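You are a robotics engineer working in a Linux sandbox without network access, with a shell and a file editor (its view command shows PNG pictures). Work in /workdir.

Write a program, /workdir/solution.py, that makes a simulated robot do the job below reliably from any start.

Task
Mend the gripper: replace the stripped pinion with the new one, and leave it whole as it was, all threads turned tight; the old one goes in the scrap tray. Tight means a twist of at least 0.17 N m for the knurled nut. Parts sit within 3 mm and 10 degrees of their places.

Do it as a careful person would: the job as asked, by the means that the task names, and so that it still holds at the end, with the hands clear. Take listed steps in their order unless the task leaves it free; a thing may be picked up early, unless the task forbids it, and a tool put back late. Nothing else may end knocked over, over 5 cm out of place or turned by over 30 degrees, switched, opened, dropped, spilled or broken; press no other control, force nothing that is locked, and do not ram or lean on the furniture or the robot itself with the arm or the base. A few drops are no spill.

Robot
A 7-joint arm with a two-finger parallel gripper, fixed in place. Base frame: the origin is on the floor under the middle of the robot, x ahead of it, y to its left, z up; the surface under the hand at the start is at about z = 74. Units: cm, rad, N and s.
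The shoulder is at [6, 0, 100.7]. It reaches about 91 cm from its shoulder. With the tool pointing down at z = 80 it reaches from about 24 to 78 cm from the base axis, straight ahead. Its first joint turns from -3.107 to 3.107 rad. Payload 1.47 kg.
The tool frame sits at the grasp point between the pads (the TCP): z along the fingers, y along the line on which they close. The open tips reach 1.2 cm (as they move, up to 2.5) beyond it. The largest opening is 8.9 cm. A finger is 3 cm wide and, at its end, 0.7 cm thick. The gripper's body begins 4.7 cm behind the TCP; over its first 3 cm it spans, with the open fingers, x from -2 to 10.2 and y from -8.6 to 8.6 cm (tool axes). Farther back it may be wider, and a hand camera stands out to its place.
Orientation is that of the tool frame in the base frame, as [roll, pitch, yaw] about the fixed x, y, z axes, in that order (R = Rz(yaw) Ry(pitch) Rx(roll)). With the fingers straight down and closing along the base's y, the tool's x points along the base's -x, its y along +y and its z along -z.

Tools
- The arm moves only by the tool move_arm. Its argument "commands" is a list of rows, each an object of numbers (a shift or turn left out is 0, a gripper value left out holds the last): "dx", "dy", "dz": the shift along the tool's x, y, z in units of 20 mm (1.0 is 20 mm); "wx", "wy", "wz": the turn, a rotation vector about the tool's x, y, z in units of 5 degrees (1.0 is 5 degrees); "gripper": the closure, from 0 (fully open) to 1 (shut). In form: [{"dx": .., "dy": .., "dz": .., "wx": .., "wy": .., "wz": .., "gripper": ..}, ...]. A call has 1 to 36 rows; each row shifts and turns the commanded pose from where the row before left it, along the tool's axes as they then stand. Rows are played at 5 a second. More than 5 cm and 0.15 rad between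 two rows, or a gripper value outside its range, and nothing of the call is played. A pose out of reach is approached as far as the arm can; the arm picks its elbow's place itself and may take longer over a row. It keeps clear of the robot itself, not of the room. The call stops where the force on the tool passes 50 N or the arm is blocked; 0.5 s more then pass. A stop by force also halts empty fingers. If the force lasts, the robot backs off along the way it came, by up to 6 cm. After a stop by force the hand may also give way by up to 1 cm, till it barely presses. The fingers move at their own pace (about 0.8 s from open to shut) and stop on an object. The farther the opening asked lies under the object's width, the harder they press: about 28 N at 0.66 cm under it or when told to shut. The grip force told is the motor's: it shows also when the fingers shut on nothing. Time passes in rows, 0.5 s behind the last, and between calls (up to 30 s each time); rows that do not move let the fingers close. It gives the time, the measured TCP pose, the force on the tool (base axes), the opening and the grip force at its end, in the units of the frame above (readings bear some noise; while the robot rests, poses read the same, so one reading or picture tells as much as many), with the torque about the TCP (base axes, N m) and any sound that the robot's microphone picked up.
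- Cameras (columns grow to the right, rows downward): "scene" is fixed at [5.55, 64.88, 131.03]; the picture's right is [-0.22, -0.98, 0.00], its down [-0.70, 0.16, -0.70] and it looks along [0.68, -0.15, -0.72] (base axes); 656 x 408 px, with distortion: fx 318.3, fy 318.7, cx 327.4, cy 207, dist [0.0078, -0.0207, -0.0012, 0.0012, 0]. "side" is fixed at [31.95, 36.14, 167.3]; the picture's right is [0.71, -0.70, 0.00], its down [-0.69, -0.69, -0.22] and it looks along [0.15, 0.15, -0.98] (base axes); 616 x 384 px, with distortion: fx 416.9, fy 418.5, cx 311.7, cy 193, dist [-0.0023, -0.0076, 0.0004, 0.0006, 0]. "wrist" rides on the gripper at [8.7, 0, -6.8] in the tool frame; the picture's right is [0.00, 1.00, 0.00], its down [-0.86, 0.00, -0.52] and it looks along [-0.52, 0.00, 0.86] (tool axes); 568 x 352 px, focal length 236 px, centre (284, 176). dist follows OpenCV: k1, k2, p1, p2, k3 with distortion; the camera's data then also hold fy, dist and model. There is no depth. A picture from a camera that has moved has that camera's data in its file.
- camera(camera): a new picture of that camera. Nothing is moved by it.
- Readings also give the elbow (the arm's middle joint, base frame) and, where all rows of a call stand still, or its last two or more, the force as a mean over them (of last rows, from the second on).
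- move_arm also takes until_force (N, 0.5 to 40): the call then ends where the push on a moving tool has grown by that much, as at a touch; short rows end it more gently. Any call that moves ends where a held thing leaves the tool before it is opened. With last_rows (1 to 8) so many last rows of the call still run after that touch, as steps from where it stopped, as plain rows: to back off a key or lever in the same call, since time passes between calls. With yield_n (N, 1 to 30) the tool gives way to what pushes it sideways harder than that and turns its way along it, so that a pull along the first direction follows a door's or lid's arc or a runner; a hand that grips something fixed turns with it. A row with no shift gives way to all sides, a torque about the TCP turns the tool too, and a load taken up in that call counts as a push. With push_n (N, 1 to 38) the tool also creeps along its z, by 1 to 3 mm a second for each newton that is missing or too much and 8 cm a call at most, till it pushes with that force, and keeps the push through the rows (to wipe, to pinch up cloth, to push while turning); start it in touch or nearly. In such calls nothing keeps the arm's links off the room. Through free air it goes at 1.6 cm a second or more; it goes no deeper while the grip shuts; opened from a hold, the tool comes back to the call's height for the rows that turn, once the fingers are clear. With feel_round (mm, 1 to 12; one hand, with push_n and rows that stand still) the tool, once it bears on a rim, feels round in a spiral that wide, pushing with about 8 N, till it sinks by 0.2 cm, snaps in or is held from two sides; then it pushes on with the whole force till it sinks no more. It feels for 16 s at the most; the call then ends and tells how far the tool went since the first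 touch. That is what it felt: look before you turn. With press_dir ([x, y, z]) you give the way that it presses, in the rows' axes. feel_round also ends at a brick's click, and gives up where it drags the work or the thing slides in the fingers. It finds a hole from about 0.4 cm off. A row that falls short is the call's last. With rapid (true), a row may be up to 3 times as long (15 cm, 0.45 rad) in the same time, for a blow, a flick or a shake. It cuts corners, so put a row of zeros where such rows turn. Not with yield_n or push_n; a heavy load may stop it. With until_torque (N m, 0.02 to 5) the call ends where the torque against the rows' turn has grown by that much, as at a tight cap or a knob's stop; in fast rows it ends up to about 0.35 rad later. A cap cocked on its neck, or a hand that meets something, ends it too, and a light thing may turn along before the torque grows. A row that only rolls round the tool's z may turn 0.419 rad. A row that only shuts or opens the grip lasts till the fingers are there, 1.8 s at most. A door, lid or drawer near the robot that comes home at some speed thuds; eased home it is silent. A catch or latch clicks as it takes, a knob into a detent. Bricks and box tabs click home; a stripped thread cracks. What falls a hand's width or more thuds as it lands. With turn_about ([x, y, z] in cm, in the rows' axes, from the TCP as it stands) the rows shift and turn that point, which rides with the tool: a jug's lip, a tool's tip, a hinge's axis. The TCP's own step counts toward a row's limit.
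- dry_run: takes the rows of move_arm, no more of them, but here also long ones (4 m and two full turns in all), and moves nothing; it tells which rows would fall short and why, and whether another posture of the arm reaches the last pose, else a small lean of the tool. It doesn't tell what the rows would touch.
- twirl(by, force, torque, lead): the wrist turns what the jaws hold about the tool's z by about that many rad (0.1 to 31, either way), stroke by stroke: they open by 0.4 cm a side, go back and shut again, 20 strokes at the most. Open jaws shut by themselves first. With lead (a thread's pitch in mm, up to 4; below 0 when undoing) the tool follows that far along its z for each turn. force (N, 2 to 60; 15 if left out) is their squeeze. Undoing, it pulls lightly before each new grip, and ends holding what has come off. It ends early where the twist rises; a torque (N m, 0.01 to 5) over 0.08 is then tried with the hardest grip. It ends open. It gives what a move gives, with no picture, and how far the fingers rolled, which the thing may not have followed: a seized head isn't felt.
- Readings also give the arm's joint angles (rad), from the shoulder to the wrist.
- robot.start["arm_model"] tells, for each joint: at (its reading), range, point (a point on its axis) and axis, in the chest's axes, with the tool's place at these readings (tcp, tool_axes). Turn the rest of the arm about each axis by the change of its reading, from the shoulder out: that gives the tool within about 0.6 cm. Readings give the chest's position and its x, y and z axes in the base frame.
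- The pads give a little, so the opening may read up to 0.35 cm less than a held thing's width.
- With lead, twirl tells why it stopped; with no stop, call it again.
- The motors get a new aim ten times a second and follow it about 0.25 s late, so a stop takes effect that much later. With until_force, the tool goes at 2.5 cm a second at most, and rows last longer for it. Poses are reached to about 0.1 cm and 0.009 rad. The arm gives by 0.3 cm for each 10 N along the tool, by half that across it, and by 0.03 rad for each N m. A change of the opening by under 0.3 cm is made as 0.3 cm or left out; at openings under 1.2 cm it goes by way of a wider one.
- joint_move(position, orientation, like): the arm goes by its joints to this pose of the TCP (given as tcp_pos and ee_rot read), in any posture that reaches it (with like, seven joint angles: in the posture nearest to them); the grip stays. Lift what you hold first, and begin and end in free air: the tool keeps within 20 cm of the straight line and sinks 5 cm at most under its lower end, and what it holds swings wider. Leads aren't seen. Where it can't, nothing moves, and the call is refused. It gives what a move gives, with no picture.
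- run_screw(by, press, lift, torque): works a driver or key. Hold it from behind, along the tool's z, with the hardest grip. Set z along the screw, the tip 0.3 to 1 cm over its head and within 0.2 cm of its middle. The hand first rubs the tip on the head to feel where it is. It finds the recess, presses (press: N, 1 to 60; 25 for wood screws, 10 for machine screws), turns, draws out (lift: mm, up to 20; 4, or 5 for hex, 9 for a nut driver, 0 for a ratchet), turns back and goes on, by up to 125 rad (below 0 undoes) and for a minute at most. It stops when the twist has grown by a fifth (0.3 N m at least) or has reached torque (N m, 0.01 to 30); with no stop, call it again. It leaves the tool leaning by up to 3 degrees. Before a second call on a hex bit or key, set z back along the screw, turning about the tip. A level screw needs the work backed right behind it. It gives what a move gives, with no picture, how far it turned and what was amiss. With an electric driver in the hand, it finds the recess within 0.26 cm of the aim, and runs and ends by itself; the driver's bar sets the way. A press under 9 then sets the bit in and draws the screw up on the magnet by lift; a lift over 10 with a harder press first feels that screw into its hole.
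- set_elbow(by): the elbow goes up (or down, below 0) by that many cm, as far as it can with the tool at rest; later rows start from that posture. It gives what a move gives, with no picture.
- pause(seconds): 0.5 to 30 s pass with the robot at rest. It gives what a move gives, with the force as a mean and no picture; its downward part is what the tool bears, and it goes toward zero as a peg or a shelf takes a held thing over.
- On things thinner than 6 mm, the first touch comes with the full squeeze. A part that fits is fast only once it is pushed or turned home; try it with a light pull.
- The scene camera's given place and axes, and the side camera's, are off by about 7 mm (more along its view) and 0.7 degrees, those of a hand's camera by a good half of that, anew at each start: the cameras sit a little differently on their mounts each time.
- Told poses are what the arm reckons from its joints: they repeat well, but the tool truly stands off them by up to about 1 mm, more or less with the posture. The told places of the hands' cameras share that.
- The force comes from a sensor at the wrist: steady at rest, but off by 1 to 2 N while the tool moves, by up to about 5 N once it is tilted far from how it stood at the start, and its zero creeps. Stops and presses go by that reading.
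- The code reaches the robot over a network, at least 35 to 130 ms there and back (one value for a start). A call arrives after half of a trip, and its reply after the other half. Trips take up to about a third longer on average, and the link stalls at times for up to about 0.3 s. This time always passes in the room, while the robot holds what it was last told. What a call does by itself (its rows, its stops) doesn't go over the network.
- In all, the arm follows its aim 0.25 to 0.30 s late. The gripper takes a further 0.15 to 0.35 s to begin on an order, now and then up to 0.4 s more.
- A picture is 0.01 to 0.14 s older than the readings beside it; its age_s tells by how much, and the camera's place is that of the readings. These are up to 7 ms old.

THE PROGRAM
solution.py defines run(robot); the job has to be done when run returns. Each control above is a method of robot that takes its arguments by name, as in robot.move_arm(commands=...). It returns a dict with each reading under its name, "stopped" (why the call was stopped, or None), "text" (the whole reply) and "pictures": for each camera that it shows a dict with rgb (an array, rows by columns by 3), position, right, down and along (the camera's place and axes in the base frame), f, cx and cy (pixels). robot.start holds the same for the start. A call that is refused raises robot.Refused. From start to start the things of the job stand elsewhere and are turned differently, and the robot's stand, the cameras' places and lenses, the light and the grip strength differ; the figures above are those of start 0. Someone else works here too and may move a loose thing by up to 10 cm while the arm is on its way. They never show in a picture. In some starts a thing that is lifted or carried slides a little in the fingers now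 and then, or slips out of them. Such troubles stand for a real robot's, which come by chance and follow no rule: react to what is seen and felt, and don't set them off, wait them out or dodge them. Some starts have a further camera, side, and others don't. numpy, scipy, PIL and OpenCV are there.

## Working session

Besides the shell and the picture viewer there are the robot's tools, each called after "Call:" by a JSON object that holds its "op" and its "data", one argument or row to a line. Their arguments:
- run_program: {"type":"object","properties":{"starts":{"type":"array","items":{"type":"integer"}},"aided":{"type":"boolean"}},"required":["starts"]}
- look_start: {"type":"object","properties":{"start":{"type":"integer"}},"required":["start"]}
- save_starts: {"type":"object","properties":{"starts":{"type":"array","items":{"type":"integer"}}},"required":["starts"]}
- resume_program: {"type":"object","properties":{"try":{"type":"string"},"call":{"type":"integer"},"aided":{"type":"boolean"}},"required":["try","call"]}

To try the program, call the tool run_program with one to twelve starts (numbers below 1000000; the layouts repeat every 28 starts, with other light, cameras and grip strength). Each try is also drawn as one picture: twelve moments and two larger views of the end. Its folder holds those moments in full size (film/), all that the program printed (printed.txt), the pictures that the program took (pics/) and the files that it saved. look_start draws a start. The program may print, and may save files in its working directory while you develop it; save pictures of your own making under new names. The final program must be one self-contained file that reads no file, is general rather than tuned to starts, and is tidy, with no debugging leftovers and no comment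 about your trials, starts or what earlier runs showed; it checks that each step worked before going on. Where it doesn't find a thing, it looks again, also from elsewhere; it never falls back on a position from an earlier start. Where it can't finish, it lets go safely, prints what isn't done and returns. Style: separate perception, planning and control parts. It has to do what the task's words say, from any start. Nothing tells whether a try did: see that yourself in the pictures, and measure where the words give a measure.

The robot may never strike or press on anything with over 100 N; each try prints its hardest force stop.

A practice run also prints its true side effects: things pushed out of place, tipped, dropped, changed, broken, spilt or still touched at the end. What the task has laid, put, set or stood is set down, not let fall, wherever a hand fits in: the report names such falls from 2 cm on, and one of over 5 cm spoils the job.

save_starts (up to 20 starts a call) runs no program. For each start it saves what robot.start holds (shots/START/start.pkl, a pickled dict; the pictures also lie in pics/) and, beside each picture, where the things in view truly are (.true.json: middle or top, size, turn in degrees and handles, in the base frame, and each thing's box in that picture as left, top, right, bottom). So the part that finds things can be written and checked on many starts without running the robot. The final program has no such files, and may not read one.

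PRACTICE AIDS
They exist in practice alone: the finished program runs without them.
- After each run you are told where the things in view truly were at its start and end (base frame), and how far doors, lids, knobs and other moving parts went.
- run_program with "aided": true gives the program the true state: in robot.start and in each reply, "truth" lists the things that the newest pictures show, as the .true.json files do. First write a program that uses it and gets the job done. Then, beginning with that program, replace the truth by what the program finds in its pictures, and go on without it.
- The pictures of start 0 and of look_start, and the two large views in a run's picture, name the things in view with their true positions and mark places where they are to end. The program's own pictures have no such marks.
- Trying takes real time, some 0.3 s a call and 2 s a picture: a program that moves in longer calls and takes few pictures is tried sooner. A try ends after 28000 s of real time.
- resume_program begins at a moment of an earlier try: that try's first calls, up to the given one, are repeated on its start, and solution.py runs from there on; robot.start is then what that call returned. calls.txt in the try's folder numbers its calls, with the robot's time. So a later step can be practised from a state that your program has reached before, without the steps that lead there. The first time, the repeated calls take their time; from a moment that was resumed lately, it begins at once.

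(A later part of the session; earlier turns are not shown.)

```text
go [48.27 20.75 85.  ] err [ 0.07 -0.04 -0.01] [ 0.    -0.007 -0.   ] tilt 0.00 q3 -0.302 q7 0.18 F [-0.3, -0.4, 0.0] w 3.63 t 568.8  []
go [49.72 15.34 90.  ] err [ 0.05 -0.06  0.02] [ 0.002 -0.007 -0.005] tilt 0.00 q3 -0.351 q7 0.059 F [-0.4, -0.2, 0.1] w 8.88 t 570.3  []
DONE

start 5: the program ran to its end; ended at 566 s after 293 calls; force stops 0; side effects: none; picture: runs/013_start5/film.png
truly, at the start (base frame, cm): gripper body middle [30.6, 55.6, 77.0], turned -43.0 degrees; pinion middle [44.0, 47.9, 75.5], turned -104.0 degrees; gripper cover middle [32.0, 57.2, 79.2], turned -43.0 degrees; knurled nut middle [27.9, 61.0, 79.4], turned -43.0 degrees; knurled nut middle [36.1, 53.4, 79.4], turned -43.0 degrees; stripped pinion middle [32.0, 57.2, 78.7], turned -43.0 degrees; scrap tray top [57.8, 43.7, 74.4], turned -45.0 degrees
truly, at the end (base frame, cm): gripper body middle [30.6, 55.6, 77.0], turned -43.0 degrees; pinion middle [32.0, 57.1, 78.7], turned 108.0 degrees; gripper cover middle [32.0, 57.1, 79.2], turned -43.0 degrees; knurled nut middle [27.9, 61.0, 79.4], turned -86.0 degrees; knurled nut middle [36.1, 53.3, 79.4], turned 158.0 degrees; stripped pinion middle [56.7, 42.9, 75.9], turned 83.0 degrees; scrap tray top [57.8, 43.7, 74.4], turned -45.0 degrees; gripper leaflet middle [56.1, 76.6, 87.3], turned -44.0 degrees; scrap tray middle [57.8, 43.7, 75.4], turned -45.0 degrees; yellow plug middle [14.5, 82.1, 74.6], turned -45.0 degrees; yellow air line middle [5.1, 76.5, 74.3]; yellow plug middle [10.7, 85.9, 74.6], turned -45.0 degrees; blue plug middle [6.4, 89.5, 74.6], turned -45.0 degrees
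 1.5], 'yaw': -152.0, 'tilt': 0, 'foot_top_z': [79.2, 80.7]}
mv 12 [27.93, 60.91, 81.92] -1.705 F [0.0, 0.3, -0.1] [-0.05, 0.0, 0.0] 3.45 491.8 None
mv 11 [27.86, 60.97, 81.84] 1.972 F [-2.5, -0.3, 0.2] [0.0, 0.03, 0.0] 2.37 496.0 None
    nut {'name': 'knurled nut', 'centre': [27.9, 61.0, 79.9], 'size': [2.4, 2.4, 1.5], 'yaw': -22.0, 'tilt': 0, 'foot_top_z': [79.1, 80.6]}
mv 12 [27.89, 60.94, 81.85] -1.703 F [0.1, 0.0, 0.1] [-0.01, 0.0, 0.01] 3.35 499.4 None
mv 11 [27.89, 60.96, 81.74] 1.979 F [-2.5, -0.8, 0.1] [-0.03, 0.04, 0.03] 2.41 503.0 None
    nut {'name': 'knurled nut', 'centre': [27.9, 61.0, 79.8], 'size': [2.4, 2.4, 1.5], 'yaw': 109.0, 'tilt': 0, 'foot_top_z': [79.0, 80.5]}
mv 12 [27.96, 60.91, 81.78] -1.705 F [0.0, 0.3, -0.1] [-0.05, 0.0, 0.01] 3.35 506.4 None
mv 11 [27.84, 60.97, 81.67] 1.979 F [-2.4, 1.7, 0.0] [0.02, -0.02, 0.03] 2.31 510.4 None
    nut {'name': 'knurled nut', 'centre': [27.9, 61.0, 79.7], 'size': [2.4, 2.4, 1.5], 'yaw': -120.0, 'tilt': 0, 'foot_top_z': [79.0, 80.5]}
mv 12 [27.96, 60.96, 81.68] -1.707 F [-0.2, 0.3, 0.0] [-0.05, -0.02, 0.01] 3.45 513.8 None
mv 11 [27.8, 61.01, 81.59] 1.977 F [-2.5, 1.5, -0.2] [0.01, 0.0, 0.03] 2.37 517.6 None
    nut {'name': 'knurled nut', 'centre': [27.9, 61.0, 79.7], 'size': [2.4, 2.4, 1.5], 'yaw': 10.0, 'tilt': 0, 'foot_top_z': [78.9, 80.4]}
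mv 12 [27.9, 60.93, 81.64] -1.7 F [-0.4, 0.3, 0.2] [-0.06, -0.05, 0.0] 3.35 521.0 None
mv 11 [27.87, 60.95, 81.55] 1.972 F [-2.5, -0.8, 0.2] [-0.04, 0.07, 0.03] 2.37 524.4 None
    nut {'name': 'knurled nut', 'centre': [27.9, 61.0, 79.6], 'size': [2.4, 2.4, 1.5], 'yaw': 142.0, 'tilt': 0, 'foot_top_z': [78.9, 80.4]}
mv 12 [27.91, 60.96, 81.56] -1.7 F [0.2, 0.3, -0.1] [-0.04, 0.04, 0.0] 3.35 527.8 None
mv 11 [27.85, 60.96, 81.49] 1.983 F [-2.7, -0.8, 0.0] [-0.01, 0.0, 0.03] 2.31 531.2 None
    nut {'name': 'knurled nut', 'centre': [27.9, 61.0, 79.5], 'size': [2.4, 2.4, 1.5], 'yaw': -88.0, 'tilt': 0, 'foot_top_z': [78.8, 80.3]}
mv 12 [27.94, 60.95, 81.51] -1.703 F [-0.1, 0.2, -0.3] [-0.04, -0.01, 0.0] 3.45 534.8 None
twirl [27.91, 60.96, 81.34] [3.14, 0.002, 0.819] [1.054, 0.789, 0.244, 1.365, -0.204, 1.014, 0.518] 3.64 6.231 4 the twist at the wrist rose to the torque asked for 562.3
go [27.93 60.95 85.  ] err [-0.06 -0.   -0.02] [-0.003  0.    -0.   ] tilt 0.00 q3 0.253 q7 0.511 F [0.0, 0.1, 0.2] w 3.64 t 563.5  []
go [32.03 57.13 90.  ] err [-0.11 -0.03  0.05] [ 0.003 -0.004 -0.001] tilt 0.00 q3 0.258 q7 0.419 F [0.0, 0.2, 0.2] w 8.88 t 565.5  []
DONE

start 6: the program ran to its end; ended at 548 s after 292 calls; force stops 0; side effects: none; picture: runs/013_start6/film.png
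truly, at the start (base frame, cm): gripper body middle [38.6, 35.3, 77.0], turned 9.0 degrees; pinion middle [42.0, 17.7, 75.5], turned -76.0 degrees; gripper cover middle [38.3, 37.4, 79.2], turned 9.0 degrees; knurled nut middle [32.8, 36.5, 79.4], turned 9.0 degrees; knurled nut middle [43.9, 38.2, 79.4], turned 9.0 degrees; stripped pinion middle [38.3, 37.4, 78.7], turned 9.0 degrees; scrap tray top [53.7, 13.4, 74.4], turned 152.0 degrees; scrap tray middle [53.7, 13.4, 75.4], turned 152.0 degrees; gripper leaflet middle [57.8, 59.4, 87.3], turned -36.0 degrees; yellow plug middle [18.0, 64.4, 74.6], turned -45.0 degrees; yellow air line middle [8.7, 58.9, 74.3]
truly, at the end (base frame, cm): gripper body middle [38.6, 35.3, 77.0], turned 9.0 degrees; pinion middle [38.3, 37.3, 78.7], turned -141.0 degrees; gripper cover middle [38.3, 37.3, 79.2], turned 9.0 degrees; knurled nut middle [32.7, 36.5, 79.4], turned 44.0 degrees; knurled nut middle [43.8, 38.2, 79.4], turned 52.0 degrees; stripped pinion middle [52.2, 12.9, 75.9], turned 58.0 degrees; scrap tray top [53.7, 13.4, 74.4], turned 152.0 degrees; gripper leaflet middle [57.8, 59.4, 87.3], turned -36.0 degrees; scrap tray middle [53.7, 13.4, 75.4], turned 152.0 degrees; yellow air line middle [8.7, 58.9, 74.3]
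w': -24.0, 'tilt': 0, 'foot_top_z': [79.2, 80.7]}
mv 12 [32.72, 36.53, 81.89] -1.929 F [0.3, -0.5, 0.1] [0.08, 0.03, 0.0] 3.35 471.7 None
mv 11 [32.7, 36.44, 81.82] 1.991 F [-2.5, -1.8, 0.1] [0.07, -0.01, 0.02] 2.31 475.7 None
    nut {'name': 'knurled nut', 'centre': [32.7, 36.5, 79.9], 'size': [2.4, 2.4, 1.5], 'yaw': 106.0, 'tilt': 0, 'foot_top_z': [79.1, 80.6]}
mv 12 [32.79, 36.54, 81.84] -1.932 F [0.2, -0.4, 0.3] [0.07, 0.01, -0.01] 3.43 479.1 None
mv 11 [32.68, 36.5, 81.75] 1.991 F [-2.0, -1.7, 0.0] [0.08, 0.0, 0.0] 2.39 483.3 None
    nut {'name': 'knurled nut', 'centre': [32.7, 36.5, 79.8], 'size': [2.4, 2.4, 1.5], 'yaw': -124.0, 'tilt': 0, 'foot_top_z': [79.0, 80.5]}
mv 12 [32.74, 36.51, 81.74] -1.927 F [0.3, -0.6, 0.0] [0.1, 0.05, -0.01] 3.41 486.7 None
mv 11 [32.69, 36.44, 81.62] 1.977 F [-1.6, -1.9, -0.1] [0.14, 0.02, -0.02] 2.37 491.3 None
    nut {'name': 'knurled nut', 'centre': [32.7, 36.5, 79.7], 'size': [2.4, 2.4, 1.5], 'yaw': 9.0, 'tilt': 0, 'foot_top_z': [79.0, 80.5]}
mv 12 [32.77, 36.59, 81.69] -1.936 F [0.2, -0.7, 0.0] [0.11, 0.01, -0.01] 3.43 494.7 None
mv 11 [32.7, 36.47, 81.57] 1.988 F [-2.4, -2.5, 0.0] [0.11, 0.01, 0.01] 2.37 499.1 None
    nut {'name': 'knurled nut', 'centre': [32.7, 36.5, 79.7], 'size': [2.4, 2.4, 1.5], 'yaw': 140.0, 'tilt': 0, 'foot_top_z': [78.9, 80.4]}
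mv 12 [32.81, 36.53, 81.67] -1.929 F [0.3, -0.7, 0.1] [0.1, 0.03, -0.01] 3.35 502.5 None
mv 11 [32.69, 36.5, 81.57] 1.979 F [-1.6, -2.2, -0.1] [0.15, -0.01, -0.02] 2.39 506.5 None
    nut {'name': 'knurled nut', 'centre': [32.7, 36.5, 79.6], 'size': [2.4, 2.4, 1.5], 'yaw': -90.0, 'tilt': 0, 'foot_top_z': [78.9, 80.4]}
mv 12 [32.76, 36.52, 81.61] -1.936 F [0.0, -0.5, -0.1] [0.07, -0.01, -0.01] 3.41 509.9 None
mv 11 [32.7, 36.43, 81.52] 1.986 F [-2.4, -1.7, -0.1] [0.07, -0.03, 0.01] 2.31 514.1 None
    nut {'name': 'knurled nut', 'centre': [32.7, 36.5, 79.5], 'size': [2.4, 2.4, 1.5], 'yaw': 42.0, 'tilt': 0, 'foot_top_z': [78.8, 80.3]}
mv 12 [32.78, 36.58, 81.54] -1.925 F [0.0, -0.7, -0.1] [0.1, -0.01, -0.01] 3.35 517.5 None
twirl [32.69, 36.43, 81.33] [3.14, -0.005, 0.444] [0.737, 0.188, 0.202, 2.306, -0.07, 0.648, 0.548] 3.64 6.074 4 the twist at the wrist rose to the torque asked for 544.9
go [32.74 36.49 85.  ] err [-0.02  0.03  0.05] [-0.001 -0.001 -0.001] tilt 0.00 q3 0.213 q7 0.524 F [0.0, -0.5, -0.2] w 3.64 t 546.1  []
go [38.27 37.37 90.  ] err [-0.   -0.02 -0.03] [0.002 0.001 0.001] tilt 0.00 q3 0.276 q7 -0.834 F [0.1, -0.9, -0.2] w 8.89 t 548.4  []
DONE

start 7: the program ran to its end; ended at 280 s after 166 calls; force stops 0; side effects: none; picture: runs/013_start7/film.png
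truly, at the start (base frame, cm): gripper body middle [45.3, 32.3, 77.0], turned -40.0 degrees; pinion middle [62.9, 16.3, 75.5], turned -46.0 degrees; gripper cover middle [46.6, 33.9, 79.2], turned -40.0 degrees; knurled nut middle [42.3, 37.5, 79.4], turned -40.0 degrees; knurled nut middle [50.9, 30.2, 79.4], turned -40.0 degrees; stripped pinion middle [46.6, 33.9, 78.7], turned -40.0 degrees; scrap tray top [68.4, 26.0, 74.4], turned -45.0 degrees; yellow air line middle [15.7, 58.9, 74.3]; yellow plug middle [25.1, 64.4, 74.6], turned -45.0 degrees
truly, at the end (base frame, cm): gripper body middle [45.3, 32.3, 77.0], turned -40.0 degrees; pinion middle [46.6, 33.9, 78.7], turned -160.0 degrees; gripper cover middle [52.7, 16.4, 74.9], turned -44.0 degrees; knurled nut middle [49.2, 44.9, 74.7], turned 65.0 degrees; knurled nut middle [56.2, 39.3, 74.7], turned 70.0 degrees; stripped pinion middle [67.1, 25.3, 75.9], turned 64.0 degrees; scrap tray top [68.4, 26.0, 74.4], turned -45.0 degrees; scrap tray middle [68.4, 26.0, 75.4], turned -45.0 degrees; gripper leaflet middle [70.0, 52.3, 87.3], turned -52.0 degrees; yellow plug middle [25.1, 64.4, 74.6], turned -45.0 degrees; yellow air line middle [15.7, 58.9, 74.3]
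0.001 0.005 0.007]
   INHAND pinion aligned [0.14 0.13 2.97] yaw 165.0 tilt 2 w 1.57 [46.8, 34.0, 80.4] 266.1
go [46.58 33.98 80.5 ] err [0.03 0.06 2.87] [-0.003 -0.005 -0.007] tilt 0.00 q3 0.304 q7 0.206 F [0.3, 0.3, 0.2] w 1.57 t 267.2 stopped in row 3: the force on the tool changed by as much as was aske []
   INHAND pinion pushed [0.13 0.12 2.97] yaw 165.0 tilt 2 w 1.57 [46.8, 34.0, 80.4] 267.2
STUCK pinion 2.3700000000000045
clock: 273.2
tcp_pos: [46.36, 33.89, 81.71]
ee_rot: [3.122, -0.012, 0.607]
contact_force: [0.3, 0.4, 0.0]
mean force: [0.23, -0.41, 3.53]
torque: [-0.06, 0.09, -0.01]
gripper_width: 1.57
grasp_force: 28.1
joint angles: [0.429, 0.396, 0.291, 2.004, -0.192, 0.756, 0.23]
elbow: [19.91, 8.0, 125.79]
joints allow a turn about the tool's z of: [3.665, -3.84]
the tool went since the first touch: [-0.28, -0.17, -1.67]
chest position: [-0.0, 0.0, 100.71]
chest axes: [[1.0, 0.0, 0.0], [0.0, 1.0, 0.0], [0.0, 0.0, 1.0]]
stopped in row 10: it sank and bears again, or is held from two sides; the commanded pose is now the measured one
   INHAND pinion felt [0.17 0.07 3.01] yaw 165.2 tilt 1 w 1.57 [46.6, 33.9, 78.7] 273.2
clock: 277.9
tcp_pos: [46.4, 33.9, 81.66]
ee_rot: [3.124, -0.01, 0.616]
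contact_force: [-0.2, -0.6, 4.6]
torque: [-0.02, 0.1, 0.09]
gripper_width: 1.57
grasp_force: 27.8
joint angles: [0.428, 0.4, 0.293, 2.002, -0.19, 0.756, 0.22]
elbow: [20.0, 7.99, 125.7]
joints allow a turn about the tool's z of: [3.665, -3.84]
chest position: [-0.01, -0.01, 100.71]
chest axes: [[1.0, 0.0, 0.0001], [0.0, 1.0, 0.0001], [-0.0001, -0.0001, 1.0]]
   INHAND pinion twisted [0.13 0.06 2.96] yaw 162.7 tilt 0 w 1.57 [46.6, 33.9, 78.7] 277.9
FAILED Traceback (most recent call last):
  File "solution.py", line 295, in run
    try: j.run()
         ~~~~~^^
  File "solution.py", line 280, in run
    s.retry(new, new)
    ~~~~~~~^^^^^^^^^^
  File "solution.py", line 230, in retry
    try: return (again if i else first)()
                ~~~~~~~~~~~~~~~~~~~~~~~^^
  File "solution.py", line 279, in new
    s.insert('pinion', 0, 83.3, 81.0, 30); a.grip(3.2); a.go(at(s.c, 85), s.back); s.look('new on'); s.held = None
    ~~~~~~~~^^^^^^^^^^^^^^^^^^^^^^^^^^^^^
  File "solution.py", line 192, in insert
    if a.pos[2] > z1 + 0.3: raise RuntimeError('stuck')
                            ^^^^^^^^^^^^^^^^^^^^^^^^^^^
RuntimeError: stuck

go [46.4 33.9 92. ] err [ 0.02 -0.01 -0.21] [ 0.002 -0.005 -0.007] tilt 0.00 q3 0.328 q7 0.157 F [0.2, 0.1, -0.1] w 8.9 t 279.5  []

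start 8: the program ran to its end; ended at 599 s after 309 calls; force stops 0; side effects: none; picture: runs/013_start8/film.png
truly, at the start (base frame, cm): gripper body middle [31.3, 44.7, 77.0], turned -14.0 degrees; pinion middle [44.3, 64.3, 75.5], turned 141.0 degrees; gripper cover middle [31.9, 46.7, 79.2], turned -14.0 degrees; knurled nut middle [26.4, 48.1, 79.4], turned -14.0 degrees; knurled nut middle [37.3, 45.4, 79.4], turned -14.0 degrees; stripped pinion middle [31.9, 46.7, 78.7], turned -14.0 degrees; scrap tray top [55.1, 46.2, 74.4], turned -56.0 degrees; blue carriage middle [69.9, 10.5, 75.2], turned -57.0 degrees; coil spring middle [72.1, 22.3, 76.7], turned -45.0 degrees
truly, at the end (base frame, cm): gripper body middle [31.3, 44.6, 77.0], turned -14.0 degrees; pinion middle [31.8, 46.6, 78.7], turned 76.0 degrees; gripper cover middle [31.8, 46.6, 79.2], turned -15.0 degrees; knurled nut middle [26.4, 48.0, 79.4], turned -18.0 degrees; knurled nut middle [37.2, 45.2, 79.4], turned -7.0 degrees; stripped pinion middle [53.9, 45.3, 75.9], turned 85.0 degrees; scrap tray top [55.1, 46.2, 74.4], turned -56.0 degrees; scrap tray middle [55.1, 46.2, 75.4], turned -56.0 degrees; yellow plug middle [14.5, 75.0, 74.6], turned -45.0 degrees; yellow air line middle [5.1, 69.5, 74.3]; gripper leaflet middle [65.9, 66.6, 87.3], turned -44.0 degrees; yellow plug middle [10.7, 78.9, 74.6], turned -45.0 degrees
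': [2.4, 2.4, 1.5], 'yaw': -85.0, 'tilt': 0, 'foot_top_z': [79.2, 80.7]}
mv 12 [26.4, 48.1, 81.83] -1.724 F [0.3, -0.7, -0.1] [0.08, 0.04, 0.0] 3.37 519.0 None
mv 11 [26.41, 48.06, 81.77] 2.014 F [0.7, 0.7, -0.2] [0.1, 0.03, -0.02] 2.39 523.7 None
    nut {'name': 'knurled nut', 'centre': [26.4, 48.0, 79.9], 'size': [2.4, 2.4, 1.5], 'yaw': 45.0, 'tilt': 0, 'foot_top_z': [79.1, 80.6]}
mv 12 [26.42, 48.11, 81.77] -1.723 F [0.5, -0.4, 0.0] [0.06, 0.07, 0.01] 3.37 527.9 None
mv 11 [26.4, 48.03, 81.7] 1.993 F [0.6, 1.0, -2.2] [0.05, 0.04, -0.02] 2.32 532.3 None
    nut {'name': 'knurled nut', 'centre': [26.4, 48.0, 79.8], 'size': [2.4, 2.4, 1.5], 'yaw': 176.0, 'tilt': 0, 'foot_top_z': [79.0, 80.5]}
mv 12 [26.45, 48.06, 81.75] -1.735 F [0.2, -0.6, -0.1] [0.08, 0.02, 0.0] 3.4 536.4 None
mv 11 [26.38, 48.06, 81.68] 2.0 F [-0.3, -0.3, 0.1] [0.1, 0.0, -0.02] 2.36 541.8 None
    nut {'name': 'knurled nut', 'centre': [26.4, 48.0, 79.7], 'size': [2.4, 2.4, 1.5], 'yaw': -53.0, 'tilt': 0, 'foot_top_z': [79.0, 80.5]}
mv 12 [26.45, 48.06, 81.8] -1.731 F [0.4, -0.7, -0.1] [0.11, 0.06, 0.01] 3.37 545.4 None
mv 11 [26.4, 48.08, 81.73] 2.0 F [-0.6, -1.4, 2.2] [0.01, 0.04, -0.02] 2.39 550.8 None
    nut {'name': 'knurled nut', 'centre': [26.4, 48.0, 79.7], 'size': [2.4, 2.4, 1.5], 'yaw': 78.0, 'tilt': 0, 'foot_top_z': [78.9, 80.4]}
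mv 12 [26.38, 48.08, 81.64] -1.728 F [0.5, -0.4, 0.2] [0.06, 0.08, 0.0] 3.37 554.2 None
mv 11 [26.45, 48.01, 81.56] 1.99 F [0.2, -3.0, 0.7] [0.08, 0.02, 0.03] 2.32 557.4 None
    nut {'name': 'knurled nut', 'centre': [26.4, 48.0, 79.6], 'size': [2.4, 2.4, 1.5], 'yaw': -151.0, 'tilt': 0, 'foot_top_z': [78.9, 80.4]}
mv 12 [26.42, 48.07, 81.59] -1.738 F [0.3, -0.6, 0.1] [0.08, 0.04, 0.0] 3.44 560.8 None
mv 11 [26.41, 48.04, 81.5] 1.995 F [0.0, 0.0, 0.2] [0.04, 0.08, -0.01] 2.39 564.8 None
    nut {'name': 'knurled nut', 'centre': [26.4, 48.0, 79.5], 'size': [2.4, 2.4, 1.5], 'yaw': -21.0, 'tilt': 0, 'foot_top_z': [78.8, 80.3]}
mv 12 [26.44, 48.09, 81.45] -1.73 F [0.5, -0.7, 0.4] [0.11, 0.08, 0.01] 3.37 568.2 None
twirl [26.38, 48.04, 81.41] [3.136, 0.0, 0.979] [1.234, 0.379, -0.066, 2.018, 0.026, 0.747, 0.173] 3.64 6.336 4 the twist at the wrist rose to the torque asked for 596.1
go [26.43 48.07 85.  ] err [-0.02 -0.02  0.01] [-0.003 -0.005  0.   ] tilt 0.00 q3 -0.063 q7 0.18 F [0.2, -0.6, -0.1] w 3.64 t 597.3  []
go [31.84 46.62 90.  ] err [ 0.01 -0.    0.08] [-0.004 -0.001  0.   ] tilt 0.00 q3 -0.035 q7 -0.25 F [0.7, -0.3, 0.1] w 8.87 t 599.0  []
DONE

start 9: the program ran to its end; ended at 678 s after 276 calls; force stops 0; side effects: none; picture: runs/013_start9/film.png
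truly, at the start (base frame, cm): gripper body middle [40.6, 47.3, 77.0], turned -58.0 degrees; pinion middle [60.2, 21.1, 75.5], turned 173.0 degrees; gripper cover middle [42.3, 48.4, 79.2], turned -58.0 degrees; knurled nut middle [39.4, 53.2, 79.4], turned -58.0 degrees; knurled nut middle [45.3, 43.7, 79.4], turned -58.0 degrees; stripped pinion middle [42.3, 48.4, 78.7], turned -58.0 degrees; scrap tray top [63.0, 34.9, 74.4], turned 130.0 degrees; scrap tray middle [63.0, 34.9, 75.4], turned 130.0 degrees
truly, at the end (base frame, cm): gripper body middle [40.3, 47.2, 77.0], turned -57.0 degrees; pinion middle [42.1, 48.3, 78.7], turned 34.0 degrees; gripper cover middle [42.1, 48.3, 79.2], turned -57.0 degrees; knurled nut middle [39.0, 53.0, 79.4], turned -94.0 degrees; knurled nut middle [45.2, 43.6, 79.4], turned -86.0 degrees; stripped pinion middle [61.6, 34.1, 75.9], turned 75.0 degrees; scrap tray middle [63.0, 34.9, 75.4], turned 130.0 degrees; gripper leaflet middle [70.2, 58.6, 87.3], turned -39.0 degrees; yellow plug middle [21.6, 68.0, 74.6], turned -45.0 degrees; yellow air line middle [12.2, 62.4, 74.3]; yellow plug middle [17.8, 71.8, 74.6], turned -45.0 degrees; blue plug middle [13.4, 75.4, 74.6], turned -45.0 degrees
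urled nut pushed [ 0.04 -0.04  1.98] yaw -97.0 tilt 1 w 2.37 [39.3, 53.2, 80.7] 497.6
STUCK knurled nut 0.6300000000000097
clock: 515.2
tcp_pos: [38.98, 52.94, 81.94]
ee_rot: [3.136, 0.005, 0.594]
contact_force: [2.7, -7.6, 7.2]
mean force: [-0.3, -0.01, 4.98]
torque: [0.01, -0.14, 0.01]
gripper_width: 2.3
grasp_force: 28.4
joint angles: [0.922, 0.686, 0.122, 1.504, -0.096, 0.963, 0.476]
elbow: [19.2, 18.4, 120.09]
joints allow a turn about the tool's z of: [2.967, -3.84]
the tool went since the first touch: [-0.29, -0.15, -0.09]
chest position: [-0.01, -0.03, 100.7]
chest axes: [[1.0, 0.0, 0.0], [0.0, 1.0, 0.0003], [0.0, -0.0003, 1.0]]
   INHAND knurled nut felt [ 0.06 -0.05  1.94] yaw -103.0 tilt 0 w 2.3 [39.0, 53.0, 80.0] 515.2
grip 3.4 3.39 0.1 [-0.4, 0.2, -0.1]
go [39.31 53.16 83.2 ] err [-0.52  0.31 -0.46] [0.001 0.002 0.008] tilt 0.00 q3 0.127 q7 0.471 F [0.8, -1.1, -1.1] w 3.46 t 518.3  []
go [39.31 53.16 83.2 ] err [-0.54  0.38 -0.46] [-0.001  0.003  0.006] tilt 0.00 q3 0.581 q7 -1.74 F [0.0, 0.0, -0.1] w 3.39 t 520.7  []
  settle [ 0.54 -0.38 -0.  ] [ 0.001 -0.003 -0.006] -> [ 0.04 -0.01 -5.83] [ 0.003 -0.005  0.004]
  settle [ 0.04 -0.01 -0.  ] [ 0.003 -0.005  0.004] -> [-0.05 -0.06 -5.77] [-0.001  0.004  0.004]
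  settle [-0.05 -0.06 -0.  ] [-0.001  0.004  0.004] -> [ 0.01  0.05 -5.79] [-0.001  0.004 -0.005]
go [39.31 53.16 82.  ] err [ 0.   -0.05 -0.45] [ 0.001 -0.003  0.006] tilt 0.00 q3 0.572 q7 -1.738 F [0.1, 0.3, 0.0] w 3.39 t 526.2  []
mv 11 [39.23, 52.81, 81.52] -1.112 F [0.6, -0.3, -0.1] [0.01, -0.03, 0.01] 2.37 528.1 stopped in row 4: the torque grew by the amount asked; the commanded pose is now the measured one
    nut {'name': 'knurled nut', 'centre': [39.0, 53.0, 80.0], 'size': [2.4, 2.4, 1.5], 'yaw': -102.0, 'tilt': 0, 'foot_top_z': [79.3, 80.8]}
twirl [39.06, 53.0, 81.32] [3.135, 0.005, -1.974] [1.215, 0.703, -0.265, 1.517, 0.22, 0.946, 2.855] 3.52 20.001 7 None 590.7
twirl [39.06, 53.02, 81.3] [3.138, 0.021, -2.142] [1.234, 0.695, -0.284, 1.539, 0.23, 0.918, 3.018] 3.52 15.882 6 None 651.6
twirl [38.99, 53.02, 81.32] [-3.132, 0.009, -0.887] [1.047, 0.681, -0.044, 1.532, 0.04, 0.92, 1.874] 3.52 1.484 3 the twist at the wrist rose to the torque asked for 674.7
go [39.31 53.16 85.  ] err [0.03 0.   0.08] [ 0.001 -0.004  0.001] tilt 0.00 q3 -0.049 q7 1.878 F [-0.5, 0.2, 0.0] w 3.52 t 675.8  []
go [42.28 48.41 90.  ] err [ 0.03 -0.02  0.02] [ 0.002 -0.005 -0.004] tilt 0.00 q3 0.218 q7 0.449 F [-0.1, -0.1, 0.0] w 8.83 t 678.0  []
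DONE

start 10: the program ran to its end; ended at 570 s after 308 calls; force stops 0; side effects: none; picture: runs/013_start10/film.png
truly, at the start (base frame, cm): gripper body middle [42.8, 40.2, 77.0], turned -42.0 degrees; pinion middle [46.4, 23.3, 75.5], turned 45.0 degrees; gripper cover middle [44.2, 41.7, 79.2], turned -42.0 degrees; knurled nut middle [40.0, 45.5, 79.4], turned -42.0 degrees; knurled nut middle [48.4, 38.0, 79.4], turned -42.0 degrees; stripped pinion middle [44.2, 41.7, 78.7], turned -42.0 degrees; scrap tray top [61.4, 33.1, 74.4], turned -45.0 degrees; scrap tray middle [61.4, 33.1, 75.4], turned -45.0 degrees
truly, at the end (base frame, cm): gripper body middle [42.8, 40.2, 77.0], turned -42.0 degrees; pinion middle [44.2, 41.7, 78.7], turned -41.0 degrees; gripper cover middle [44.2, 41.7, 79.2], turned -41.0 degrees; knurled nut middle [40.0, 45.4, 79.4], turned -59.0 degrees; knurled nut middle [48.4, 38.0, 79.4], turned -50.0 degrees; stripped pinion middle [60.3, 32.2, 75.9], turned 72.0 degrees; scrap tray top [61.4, 33.1, 74.4], turned -45.0 degrees; scrap tray middle [61.4, 33.1, 75.4], turned -45.0 degrees; gripper leaflet middle [61.0, 67.3, 87.3], turned -32.0 degrees; coil spring middle [75.7, 18.8, 76.7], turned -45.0 degrees; yellow plug middle [18.0, 71.5, 74.6], turned -45.0 degrees
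': -125.0, 'tilt': 0, 'foot_top_z': [79.2, 80.7]}
mv 12 [40.05, 45.49, 81.89] -1.696 F [-0.1, 0.6, 0.4] [-0.09, -0.01, -0.01] 3.36 496.5 None
mv 11 [39.89, 45.5, 81.78] 1.979 F [-3.6, -0.8, 0.1] [-0.06, 0.0, 0.01] 2.34 500.7 None
    nut {'name': 'knurled nut', 'centre': [40.0, 45.4, 79.9], 'size': [2.4, 2.4, 1.5], 'yaw': 7.0, 'tilt': 0, 'foot_top_z': [79.1, 80.6]}
mv 12 [40.06, 45.44, 81.79] -1.709 F [0.0, 0.4, 0.2] [-0.08, 0.0, -0.01] 3.43 504.2 None
mv 11 [39.89, 45.53, 81.68] 1.969 F [-3.4, 0.9, 0.1] [-0.01, -0.06, 0.01] 2.31 508.2 None
    nut {'name': 'knurled nut', 'centre': [40.0, 45.4, 79.8], 'size': [2.4, 2.4, 1.5], 'yaw': 137.0, 'tilt': 0, 'foot_top_z': [79.0, 80.5]}
mv 12 [40.04, 45.47, 81.8] -1.698 F [-0.1, 0.7, 0.2] [-0.12, -0.02, -0.01] 3.43 511.6 None
mv 11 [39.88, 45.52, 81.7] 1.976 F [-3.3, -0.4, -0.1] [-0.08, 0.15, 0.01] 2.42 515.6 None
    nut {'name': 'knurled nut', 'centre': [40.0, 45.4, 79.7], 'size': [2.4, 2.4, 1.5], 'yaw': -92.0, 'tilt': 0, 'foot_top_z': [79.0, 80.5]}
mv 12 [40.09, 45.44, 81.69] -1.693 F [0.3, 0.5, 0.2] [-0.08, 0.03, -0.01] 3.36 519.1 None
mv 11 [39.88, 45.53, 81.58] 1.974 F [-2.7, 1.3, 0.5] [-0.1, 0.01, 0.01] 2.31 522.3 None
    nut {'name': 'knurled nut', 'centre': [40.0, 45.4, 79.7], 'size': [2.4, 2.4, 1.5], 'yaw': 41.0, 'tilt': 0, 'foot_top_z': [78.9, 80.4]}
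mv 12 [40.08, 45.52, 81.62] -1.705 F [-0.5, 0.2, 0.7] [-0.03, -0.07, -0.01] 3.43 525.7 None
mv 11 [39.87, 45.54, 81.52] 1.969 F [-2.5, 1.5, 0.1] [-0.01, 0.02, 0.0] 2.34 529.0 None
    nut {'name': 'knurled nut', 'centre': [40.0, 45.4, 79.6], 'size': [2.4, 2.4, 1.5], 'yaw': 171.0, 'tilt': 0, 'foot_top_z': [78.9, 80.4]}
mv 12 [40.01, 45.47, 81.62] -1.696 F [-0.2, 0.2, 0.0] [-0.04, -0.04, -0.01] 3.36 532.4 None
mv 11 [39.9, 45.49, 81.52] 1.976 F [-3.3, -1.2, 1.6] [-0.1, 0.13, 0.01] 2.42 536.5 None
    nut {'name': 'knurled nut', 'centre': [40.0, 45.4, 79.5], 'size': [2.4, 2.4, 1.5], 'yaw': -58.0, 'tilt': 0, 'foot_top_z': [78.8, 80.3]}
mv 12 [40.05, 45.47, 81.53] -1.696 F [-0.2, 0.6, 0.3] [-0.11, -0.04, -0.01] 3.36 540.3 None
twirl [39.92, 45.41, 81.38] [3.138, 0.0, 0.775] [0.737, 0.517, 0.218, 1.815, -0.15, 0.827, 0.255] 3.53 6.161 4 the twist at the wrist rose to the torque asked for 566.9
go [40.04 45.5  85.  ] err [-0.05  0.02 -0.02] [-0.003 -0.003 -0.   ] tilt 0.00 q3 0.23 q7 0.243 F [-0.1, 0.1, 0.2] w 3.53 t 568.1  []
go [44.2  41.76 90.  ] err [ 0.02  0.03 -0.04] [ 0.003 -0.     0.   ] tilt 0.00 q3 0.23 q7 0.058 F [0.0, 0.3, 0.4] w 8.86 t 570.0  []
DONE

start 11: the program ran to its end; ended at 561 s after 287 calls; force stops 0; side effects: none; picture: runs/013_start11/film.png
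truly, at the start (base frame, cm): gripper body middle [43.0, 53.3, 77.0], turned -42.0 degrees; pinion middle [54.4, 45.7, 75.5], turned 11.0 degrees; gripper cover middle [44.4, 54.9, 79.2], turned -42.0 degrees; knurled nut middle [40.2, 58.6, 79.4], turned -42.0 degrees; knurled nut middle [48.6, 51.2, 79.4], turned -42.0 degrees; stripped pinion middle [44.4, 54.9, 78.7], turned -42.0 degrees; scrap tray top [68.4, 40.2, 74.4], turned -45.0 degrees; yellow air line middle [15.7, 73.0, 74.3]; yellow plug middle [25.1, 78.6, 74.6], turned -45.0 degrees
truly, at the end (base frame, cm): gripper body middle [43.0, 53.3, 77.0], turned -42.0 degrees; pinion middle [44.4, 54.8, 78.7], turned -103.0 degrees; gripper cover middle [44.4, 54.9, 79.2], turned -42.0 degrees; knurled nut middle [40.2, 58.6, 79.4], turned -67.0 degrees; knurled nut middle [48.5, 51.1, 79.4], turned -58.0 degrees; stripped pinion middle [67.4, 39.5, 75.9], turned 78.0 degrees; scrap tray top [68.5, 40.2, 74.4], turned -45.0 degrees; gripper leaflet middle [67.9, 68.7, 87.3], turned -39.0 degrees; scrap tray middle [68.5, 40.2, 75.4], turned -45.0 degrees; yellow plug middle [25.1, 78.6, 74.6], turned -45.0 degrees; yellow air line middle [15.7, 73.0, 74.3]; yellow plug middle [21.3, 82.4, 74.6], turned -45.0 degrees; blue plug middle [17.0, 86.0, 74.6], turned -45.0 degrees
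.0, 'tilt': 0, 'foot_top_z': [79.2, 80.7]}
mv 12 [40.24, 58.63, 81.85] -1.773 F [-0.4, 1.2, -0.1] [-0.2, -0.04, 0.0] 3.46 484.6 None
mv 11 [40.18, 58.6, 81.76] 1.944 F [-2.9, 0.4, 0.1] [-0.15, -0.01, 0.02] 2.38 487.8 None
    nut {'name': 'knurled nut', 'centre': [40.2, 58.6, 79.9], 'size': [2.4, 2.4, 1.5], 'yaw': -2.0, 'tilt': 0, 'foot_top_z': [79.1, 80.6]}
mv 12 [40.2, 58.55, 81.81] -1.775 F [-0.5, 1.0, -0.2] [-0.17, -0.06, -0.01] 3.35 491.2 None
mv 11 [40.2, 58.57, 81.74] 1.944 F [0.4, 2.0, -2.0] [-0.11, -0.03, -0.03] 2.41 495.4 None
    nut {'name': 'knurled nut', 'centre': [40.2, 58.6, 79.8], 'size': [2.4, 2.4, 1.5], 'yaw': 129.0, 'tilt': 0, 'foot_top_z': [79.0, 80.5]}
mv 12 [40.23, 58.6, 81.77] -1.768 F [-0.7, 1.4, 0.0] [-0.22, -0.09, -0.01] 3.35 499.7 None
mv 11 [40.19, 58.62, 81.68] 1.943 F [-2.9, 0.8, -0.2] [-0.16, -0.02, -0.01] 2.3 503.9 None
    nut {'name': 'knurled nut', 'centre': [40.2, 58.6, 79.7], 'size': [2.4, 2.4, 1.5], 'yaw': -100.0, 'tilt': 0, 'foot_top_z': [79.0, 80.5]}
mv 12 [40.23, 58.57, 81.66] -1.772 F [-0.4, 0.9, -0.3] [-0.17, -0.05, 0.0] 3.46 507.3 None
mv 11 [40.15, 58.62, 81.59] 1.946 F [-2.4, 1.0, 0.1] [-0.15, 0.11, -0.03] 2.41 511.2 None
    nut {'name': 'knurled nut', 'centre': [40.2, 58.6, 79.7], 'size': [2.4, 2.4, 1.5], 'yaw': 31.0, 'tilt': 0, 'foot_top_z': [78.9, 80.4]}
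mv 12 [40.23, 58.68, 81.68] -1.77 F [-0.1, 1.5, 0.1] [-0.24, -0.02, -0.01] 3.35 514.6 None
mv 11 [40.19, 58.61, 81.53] 1.95 F [-2.9, 0.3, 0.1] [-0.15, -0.01, 0.02] 2.38 519.2 None
    nut {'name': 'knurled nut', 'centre': [40.2, 58.6, 79.6], 'size': [2.4, 2.4, 1.5], 'yaw': 162.0, 'tilt': 0, 'foot_top_z': [78.9, 80.4]}
mv 12 [40.22, 58.58, 81.6] -1.773 F [-0.6, 1.4, 0.1] [-0.21, -0.09, -0.01] 3.35 522.6 None
mv 11 [40.19, 58.61, 81.5] 1.953 F [-2.9, -0.5, 0.2] [-0.13, -0.02, -0.02] 2.3 526.7 None
    nut {'name': 'knurled nut', 'centre': [40.2, 58.6, 79.5], 'size': [2.4, 2.4, 1.5], 'yaw': -68.0, 'tilt': 0, 'foot_top_z': [78.8, 80.3]}
mv 12 [40.19, 58.65, 81.54] -1.768 F [-0.4, 1.2, 0.0] [-0.2, -0.04, 0.0] 3.46 530.1 None
twirl [40.16, 58.56, 81.34] [3.138, 0.005, 0.621] [0.946, 0.913, 0.161, 1.131, -0.141, 1.114, 0.489] 3.64 6.231 4 the twist at the wrist rose to the torque asked for 557.7
go [40.24 58.6  85.  ] err [0.04 0.04 0.04] [-0.002  0.001 -0.   ] tilt 0.00 q3 0.166 q7 0.483 F [-0.4, 1.2, 0.0] w 3.64 t 559.0  []
go [44.4  54.86 90.  ] err [ 0.03 -0.03  0.03] [0.001 0.004 0.003] tilt 0.00 q3 0.204 q7 0.187 F [-0.5, 1.2, -0.3] w 8.89 t 560.6  []
DONE

start 12: the program ran to its end; ended at 563 s after 290 calls; force stops 0; side effects: none; picture: runs/013_start12/film.png
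truly, at the start (base frame, cm): gripper body middle [52.0, 39.8, 77.0], turned -86.0 degrees; pinion middle [61.3, 23.1, 75.5], turned -6.0 degrees; gripper cover middle [54.1, 39.9, 79.2], turned -86.0 degrees; knurled nut middle [53.7, 45.5, 79.4], turned -86.0 degrees; knurled nut middle [54.4, 34.3, 79.4], turned -86.0 degrees; stripped pinion middle [54.1, 39.9, 78.7], turned -86.0 degrees; scrap tray top [72.0, 29.6, 74.4], turned -45.0 degrees; yellow air line middle [19.3, 62.4, 74.3]; yellow plug middle [28.7, 68.0, 74.6], turned -45.0 degrees; blue air line middle [11.1, 69.8, 74.3]; yellow plug middle [24.8, 71.8, 74.6], turned -45.0 degrees
truly, at the end (base frame, cm): gripper body middle [52.0, 39.8, 77.0], turned -86.0 degrees; pinion middle [54.0, 39.9, 78.7], turned -146.0 degrees; gripper cover middle [54.0, 39.9, 79.2], turned -86.0 degrees; knurled nut middle [53.7, 45.5, 79.4], turned -136.0 degrees; knurled nut middle [54.5, 34.3, 79.4], turned -131.0 degrees; stripped pinion middle [70.7, 28.9, 75.9], turned 64.0 degrees; scrap tray top [72.0, 29.6, 74.4], turned -45.0 degrees; scrap tray middle [72.0, 29.6, 75.4], turned -45.0 degrees; gripper leaflet middle [79.6, 58.4, 87.3], turned -40.0 degrees; yellow plug middle [28.7, 68.0, 74.6], turned -45.0 degrees; coil spring middle [86.3, 15.3, 76.7], turned -45.0 degrees; yellow air line middle [19.3, 62.4, 74.3]
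.4, 2.4, 1.5], 'yaw': 158.0, 'tilt': 0, 'foot_top_z': [79.2, 80.7]}
mv 12 [53.62, 45.53, 81.81] -1.756 F [0.5, 0.2, 0.2] [-0.02, 0.08, 0.0] 3.44 484.5 None
mv 11 [53.65, 45.53, 81.76] 1.923 F [1.3, 0.9, 0.2] [0.0, 0.06, -0.03] 2.39 489.4 None
    nut {'name': 'knurled nut', 'centre': [53.7, 45.5, 79.9], 'size': [2.4, 2.4, 1.5], 'yaw': -72.0, 'tilt': 0, 'foot_top_z': [79.1, 80.6]}
mv 12 [53.67, 45.53, 81.81] -1.756 F [0.4, -0.1, 0.2] [0.02, 0.06, -0.01] 3.35 493.6 None
mv 11 [53.65, 45.55, 81.75] 1.92 F [2.2, 2.8, -0.4] [-0.02, 0.14, 0.02] 2.36 497.7 None
    nut {'name': 'knurled nut', 'centre': [53.7, 45.5, 79.8], 'size': [2.4, 2.4, 1.5], 'yaw': 60.0, 'tilt': 0, 'foot_top_z': [79.0, 80.5]}
mv 12 [53.69, 45.54, 81.81] -1.761 F [0.8, 0.6, -0.1] [-0.08, 0.11, -0.01] 3.44 501.1 None
mv 11 [53.62, 45.6, 81.69] 1.934 F [0.7, 3.6, -0.2] [-0.01, 0.03, 0.02] 2.36 505.7 None
    nut {'name': 'knurled nut', 'centre': [53.7, 45.5, 79.7], 'size': [2.4, 2.4, 1.5], 'yaw': -170.0, 'tilt': 0, 'foot_top_z': [79.0, 80.5]}
mv 12 [53.69, 45.49, 81.67] -1.754 F [0.5, 0.2, 0.0] [-0.02, 0.07, -0.01] 3.44 509.0 None
mv 11 [53.64, 45.56, 81.61] 1.93 F [1.7, 2.4, -0.4] [0.0, 0.05, 0.02] 2.39 512.8 None
    nut {'name': 'knurled nut', 'centre': [53.7, 45.5, 79.7], 'size': [2.4, 2.4, 1.5], 'yaw': -39.0, 'tilt': 0, 'foot_top_z': [78.9, 80.4]}
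mv 12 [53.64, 45.47, 81.62] -1.754 F [0.4, 0.1, -0.2] [-0.01, 0.07, -0.01] 3.35 516.4 None
mv 11 [53.65, 45.53, 81.59] 1.927 F [0.4, 0.2, 0.4] [0.04, -0.01, -0.03] 2.33 520.9 None
    nut {'name': 'knurled nut', 'centre': [53.7, 45.5, 79.6], 'size': [2.4, 2.4, 1.5], 'yaw': 92.0, 'tilt': 0, 'foot_top_z': [78.9, 80.4]}
mv 12 [53.63, 45.52, 81.59] -1.756 F [0.2, 0.7, 0.6] [-0.09, 0.05, -0.01] 3.44 525.0 None
mv 11 [53.66, 45.51, 81.46] 1.923 F [0.5, 0.1, -0.1] [-0.05, 0.12, 0.02] 2.36 528.6 None
    nut {'name': 'knurled nut', 'centre': [53.7, 45.5, 79.5], 'size': [2.4, 2.4, 1.5], 'yaw': -138.0, 'tilt': 0, 'foot_top_z': [78.8, 80.3]}
mv 12 [53.64, 45.54, 81.51] -1.761 F [0.2, 0.1, -0.1] [0.0, 0.05, 0.0] 3.35 532.0 None
twirl [53.65, 45.54, 81.38] [3.142, -0.002, 0.471] [0.665, 0.82, 0.147, 1.295, -0.126, 1.035, 0.358] 3.6 6.266 4 the twist at the wrist rose to the torque asked for 559.7
go [53.7  45.53 85.  ] err [ 0.   -0.03 -0.02] [ 0.001 -0.002  0.   ] tilt 0.00 q3 0.15 q7 0.353 F [0.4, 0.7, 0.1] w 3.6 t 560.9  []
go [54.09 39.95 90.  ] err [0.   0.01 0.04] [0.002 0.    0.005] tilt 0.00 q3 0.075 q7 0.644 F [0.4, 0.5, 0.1] w 8.87 t 562.7  []
DONE

start 27: the program ran to its end; ended at 316 s after 174 calls; force stops 0; side effects: none; picture: runs/013_start27/film.png
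truly, at the start (base frame, cm): gripper body middle [34.2, 57.0, 77.0], turned -56.0 degrees; pinion middle [48.6, 65.8, 75.5], turned -109.0 degrees; gripper cover middle [35.9, 58.2, 79.2], turned -56.0 degrees; knurled nut middle [32.9, 62.9, 79.4], turned -56.0 degrees; knurled nut middle [39.0, 53.5, 79.4], turned -56.0 degrees; stripped pinion middle [35.9, 58.2, 78.7], turned -56.0 degrees; scrap tray top [52.5, 44.5, 74.4], turned -171.0 degrees; yellow air line middle [5.1, 76.5, 74.3]
truly, at the end (base frame, cm): gripper body middle [34.2, 57.0, 77.0], turned -56.0 degrees; pinion middle [36.2, 58.0, 81.7], turned 149.0 degrees; gripper cover middle [35.9, 58.2, 79.2], turned -57.0 degrees; knurled nut middle [39.9, 44.2, 74.7], turned 29.0 degrees; knurled nut middle [33.3, 44.3, 74.7], turned 48.0 degrees; stripped pinion middle [35.9, 58.2, 78.7], turned -56.0 degrees; scrap tray top [52.5, 44.5, 74.4], turned -171.0 degrees; scrap tray middle [52.5, 44.5, 75.4], turned -171.0 degrees; gripper leaflet middle [66.1, 70.0, 87.3], turned -46.0 degrees; yellow plug middle [14.5, 82.1, 74.6], turned -45.0 degrees; yellow air line middle [5.1, 76.5, 74.3]; yellow plug middle [10.7, 85.9, 74.6], turned -45.0 degrees
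03 -0.007  0.004]
  settle [-0.    0.04 -0.  ] [ 0.003 -0.007  0.004] -> [ 0.04 -0.01 -6.98] [ 0.002  0.003 -0.001]
   INHAND pinion aligned [-0.05  0.    2.28] yaw 106.0 tilt 0 w 1.56 [35.9, 58.1, 81.7] 290.6
go [35.96 58.13 80.5 ] err [-0.07 -0.07  3.48] [-0.004 -0.001  0.   ] tilt 0.00 q3 0.099 q7 0.302 F [-0.1, -0.1, 0.2] w 1.56 t 291.9 stopped in row 3: the force on the tool changed by as much as was aske []
   INHAND pinion pushed [ 0.04 -0.03  2.28] yaw 106.0 tilt 1 w 1.56 [35.9, 58.1, 81.7] 291.9
STUCK pinion 2.980000000000004
clock: 309.3
tcp_pos: [36.2, 57.9, 83.97]
ee_rot: [-3.14, 0.002, 0.836]
contact_force: [0.8, 1.2, 4.9]
mean force: [0.14, 0.2, 5.01]
torque: [0.01, -0.06, 0.0]
gripper_width: 1.56
grasp_force: 28.2
joint angles: [1.012, 0.763, 0.112, 1.312, -0.086, 1.072, 0.298]
elbow: [18.2, 20.7, 118.3]
joints allow a turn about the tool's z of: [3.142, -3.665]
the tool went since the first touch: [0.3, -0.18, -0.01]
chest position: [0.0, -0.02, 100.7]
chest axes: [[1.0, 0.0, 0.0], [0.0, 1.0, 0.0001], [0.0, -0.0001, 1.0]]
   INHAND pinion felt [-0.06 -0.07  2.27] yaw 106.1 tilt 0 w 1.56 [36.1, 57.9, 81.7] 309.3
clock: 314.0
tcp_pos: [36.08, 57.83, 83.99]
ee_rot: [-3.141, 0.009, 0.839]
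contact_force: [0.0, -0.2, 3.0]
torque: [-0.01, 0.02, 0.0]
gripper_width: 1.56
grasp_force: 28.1
joint angles: [1.011, 0.764, 0.117, 1.309, -0.089, 1.082, 0.298]
elbow: [18.2, 20.7, 118.3]
joints allow a turn about the tool's z of: [3.142, -3.665]
chest position: [0.0, -0.02, 100.7]
chest axes: [[1.0, 0.0, 0.0], [0.0, 1.0, 0.0001], [0.0, -0.0001, 1.0]]
   INHAND pinion twisted [-0.06 -0.04  2.29] yaw 105.9 tilt 0 w 1.56 [36.0, 57.8, 81.7] 314.0
FAILED Traceback (most recent call last):
  File "solution.py", line 295, in run
    try: j.run()
         ~~~~~^^
  File "solution.py", line 280, in run
    s.retry(new, new)
    ~~~~~~~^^^^^^^^^^
  File "solution.py", line 230, in retry
    try: return (again if i else first)()
                ~~~~~~~~~~~~~~~~~~~~~~~^^
  File "solution.py", line 279, in new
    s.insert('pinion', 0, 83.3, 81.0, 30); a.grip(3.2); a.go(at(s.c, 85), s.back); s.look('new on'); s.held = None
    ~~~~~~~~^^^^^^^^^^^^^^^^^^^^^^^^^^^^^
  File "solution.py", line 192, in insert
    if a.pos[2] > z1 + 0.3: raise RuntimeError('stuck')
                            ^^^^^^^^^^^^^^^^^^^^^^^^^^^
RuntimeError: stuck

go [36.08 57.83 92.  ] err [ 0.02 -0.06  0.01] [ 0.005 -0.004  0.001] tilt 0.00 q3 0.126 q7 0.295 F [-0.1, 0.3, -0.1] w 8.89 t 315.6  []
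```

```bash
cd /workdir; for i in 1 3 4 5 6 7 8 9 10 11 12 27; do echo "== $i"; grep -h "^MOVED\|^LOST\|^STUCK\|^TOUCH\|^OFF\|^!!\|^spot" runs/013_start$i/printed.txt | cut -c1-230 | grep -v "^spot\|^OFF after 10" ; done
```

```text
== 1
TOUCH [30.1  62.55 82.64] [0.1, 0.0, 0.5]
MOVED pinion [[54.2, 31.3, 75.5]] [56.6, 40.9, 75.5] -142.0 0 hand [54.28 31.42 80.94] 256.9
STUCK pinion 1.4500000000000028
STUCK knurled nut 0.5600000000000023
== 3
TOUCH [42.46 53.54 82.64] [-0.4, 0.0, 0.8]
== 4
TOUCH [49.87 15.42 82.6 ] [-0.1, 0.2, 0.7]
== 5
TOUCH [32.02 57.16 82.61] [-0.2, -0.1, 0.9]
OFF after 11
STUCK gripper cover 0.5899999999999892
== 6
TOUCH [38.34 37.36 82.54] [-0.4, -0.2, 0.7]
STUCK pinion 1.5499999999999972
== 7
TOUCH [46.63 33.91 82.73] [-0.1, 0.0, 0.2]
STUCK pinion 2.3700000000000045
== 8
TOUCH [31.89 46.76 82.62] [-0.3, -0.6, 0.9]
STUCK gripper cover 1.8799999999999955
STUCK knurled nut 0.7199999999999989
== 9
TOUCH [42.36 48.39 82.69] [-0.2, 0.1, 0.5]
MOVED pinion [[60.2, 21.1, 75.5]] [56.2, 25.4, 75.5] 169.0 0 hand [60.11 21.09 80.98] 245.4
MOVED pinion [[56.2, 25.4, 75.5]] [54.4, 27.4, 75.5] 169.0 0 hand [56.08 25.37 85.01] 247.8
STUCK gripper cover 1.7800000000000011
STUCK knurled nut 0.6300000000000097
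== 10
TOUCH [44.18 41.77 82.58] [0.1, -0.2, 0.8]
!! clock: 261.7
LOST pinion pinion over [{'name': 'pinion', 'centre': [45.3, 19.3, 75.5], 'size': [3.4, 3.4, 3.0], 'yaw': 75.0, 'tilt': 0, 'foot_top_z': [74.0, 77.0]}]
STUCK gripper cover 0.6499999999999915
STUCK knurled nut 0.6400000000000006
== 11
TOUCH [44.42 54.9  82.6 ] [-0.3, -0.3, 0.5]
STUCK knurled nut 0.5799999999999983
== 12
TOUCH [54.09 39.91 82.65] [-0.4, -0.3, 0.8]
STUCK pinion 1.5400000000000063
STUCK gripper cover 0.6599999999999966
== 27
TOUCH [35.86 58.24 82.66] [0.1, -0.1, 0.5]
!! clock: 218.2
LOST gripper cover cover off [{'name': 'gripper cover', 'centre': [35.9, 58.1, 79.2], 'size': [13.2, 6.8, 1.8], 'yaw': -56.0, 'tilt': 0, 'foot_top_z': [78.3, 80.1]}]
LOST stripped pinion old off [{'name': 'stripped pinion', 'centre': [35.9, 58.2, 78.7], 'size': [3.4, 3.4, 3.0], 'yaw': -57.0, 'tilt': 0, 'foot_top_z': [77.2, 80.2]}]
STUCK pinion 2.980000000000004
```

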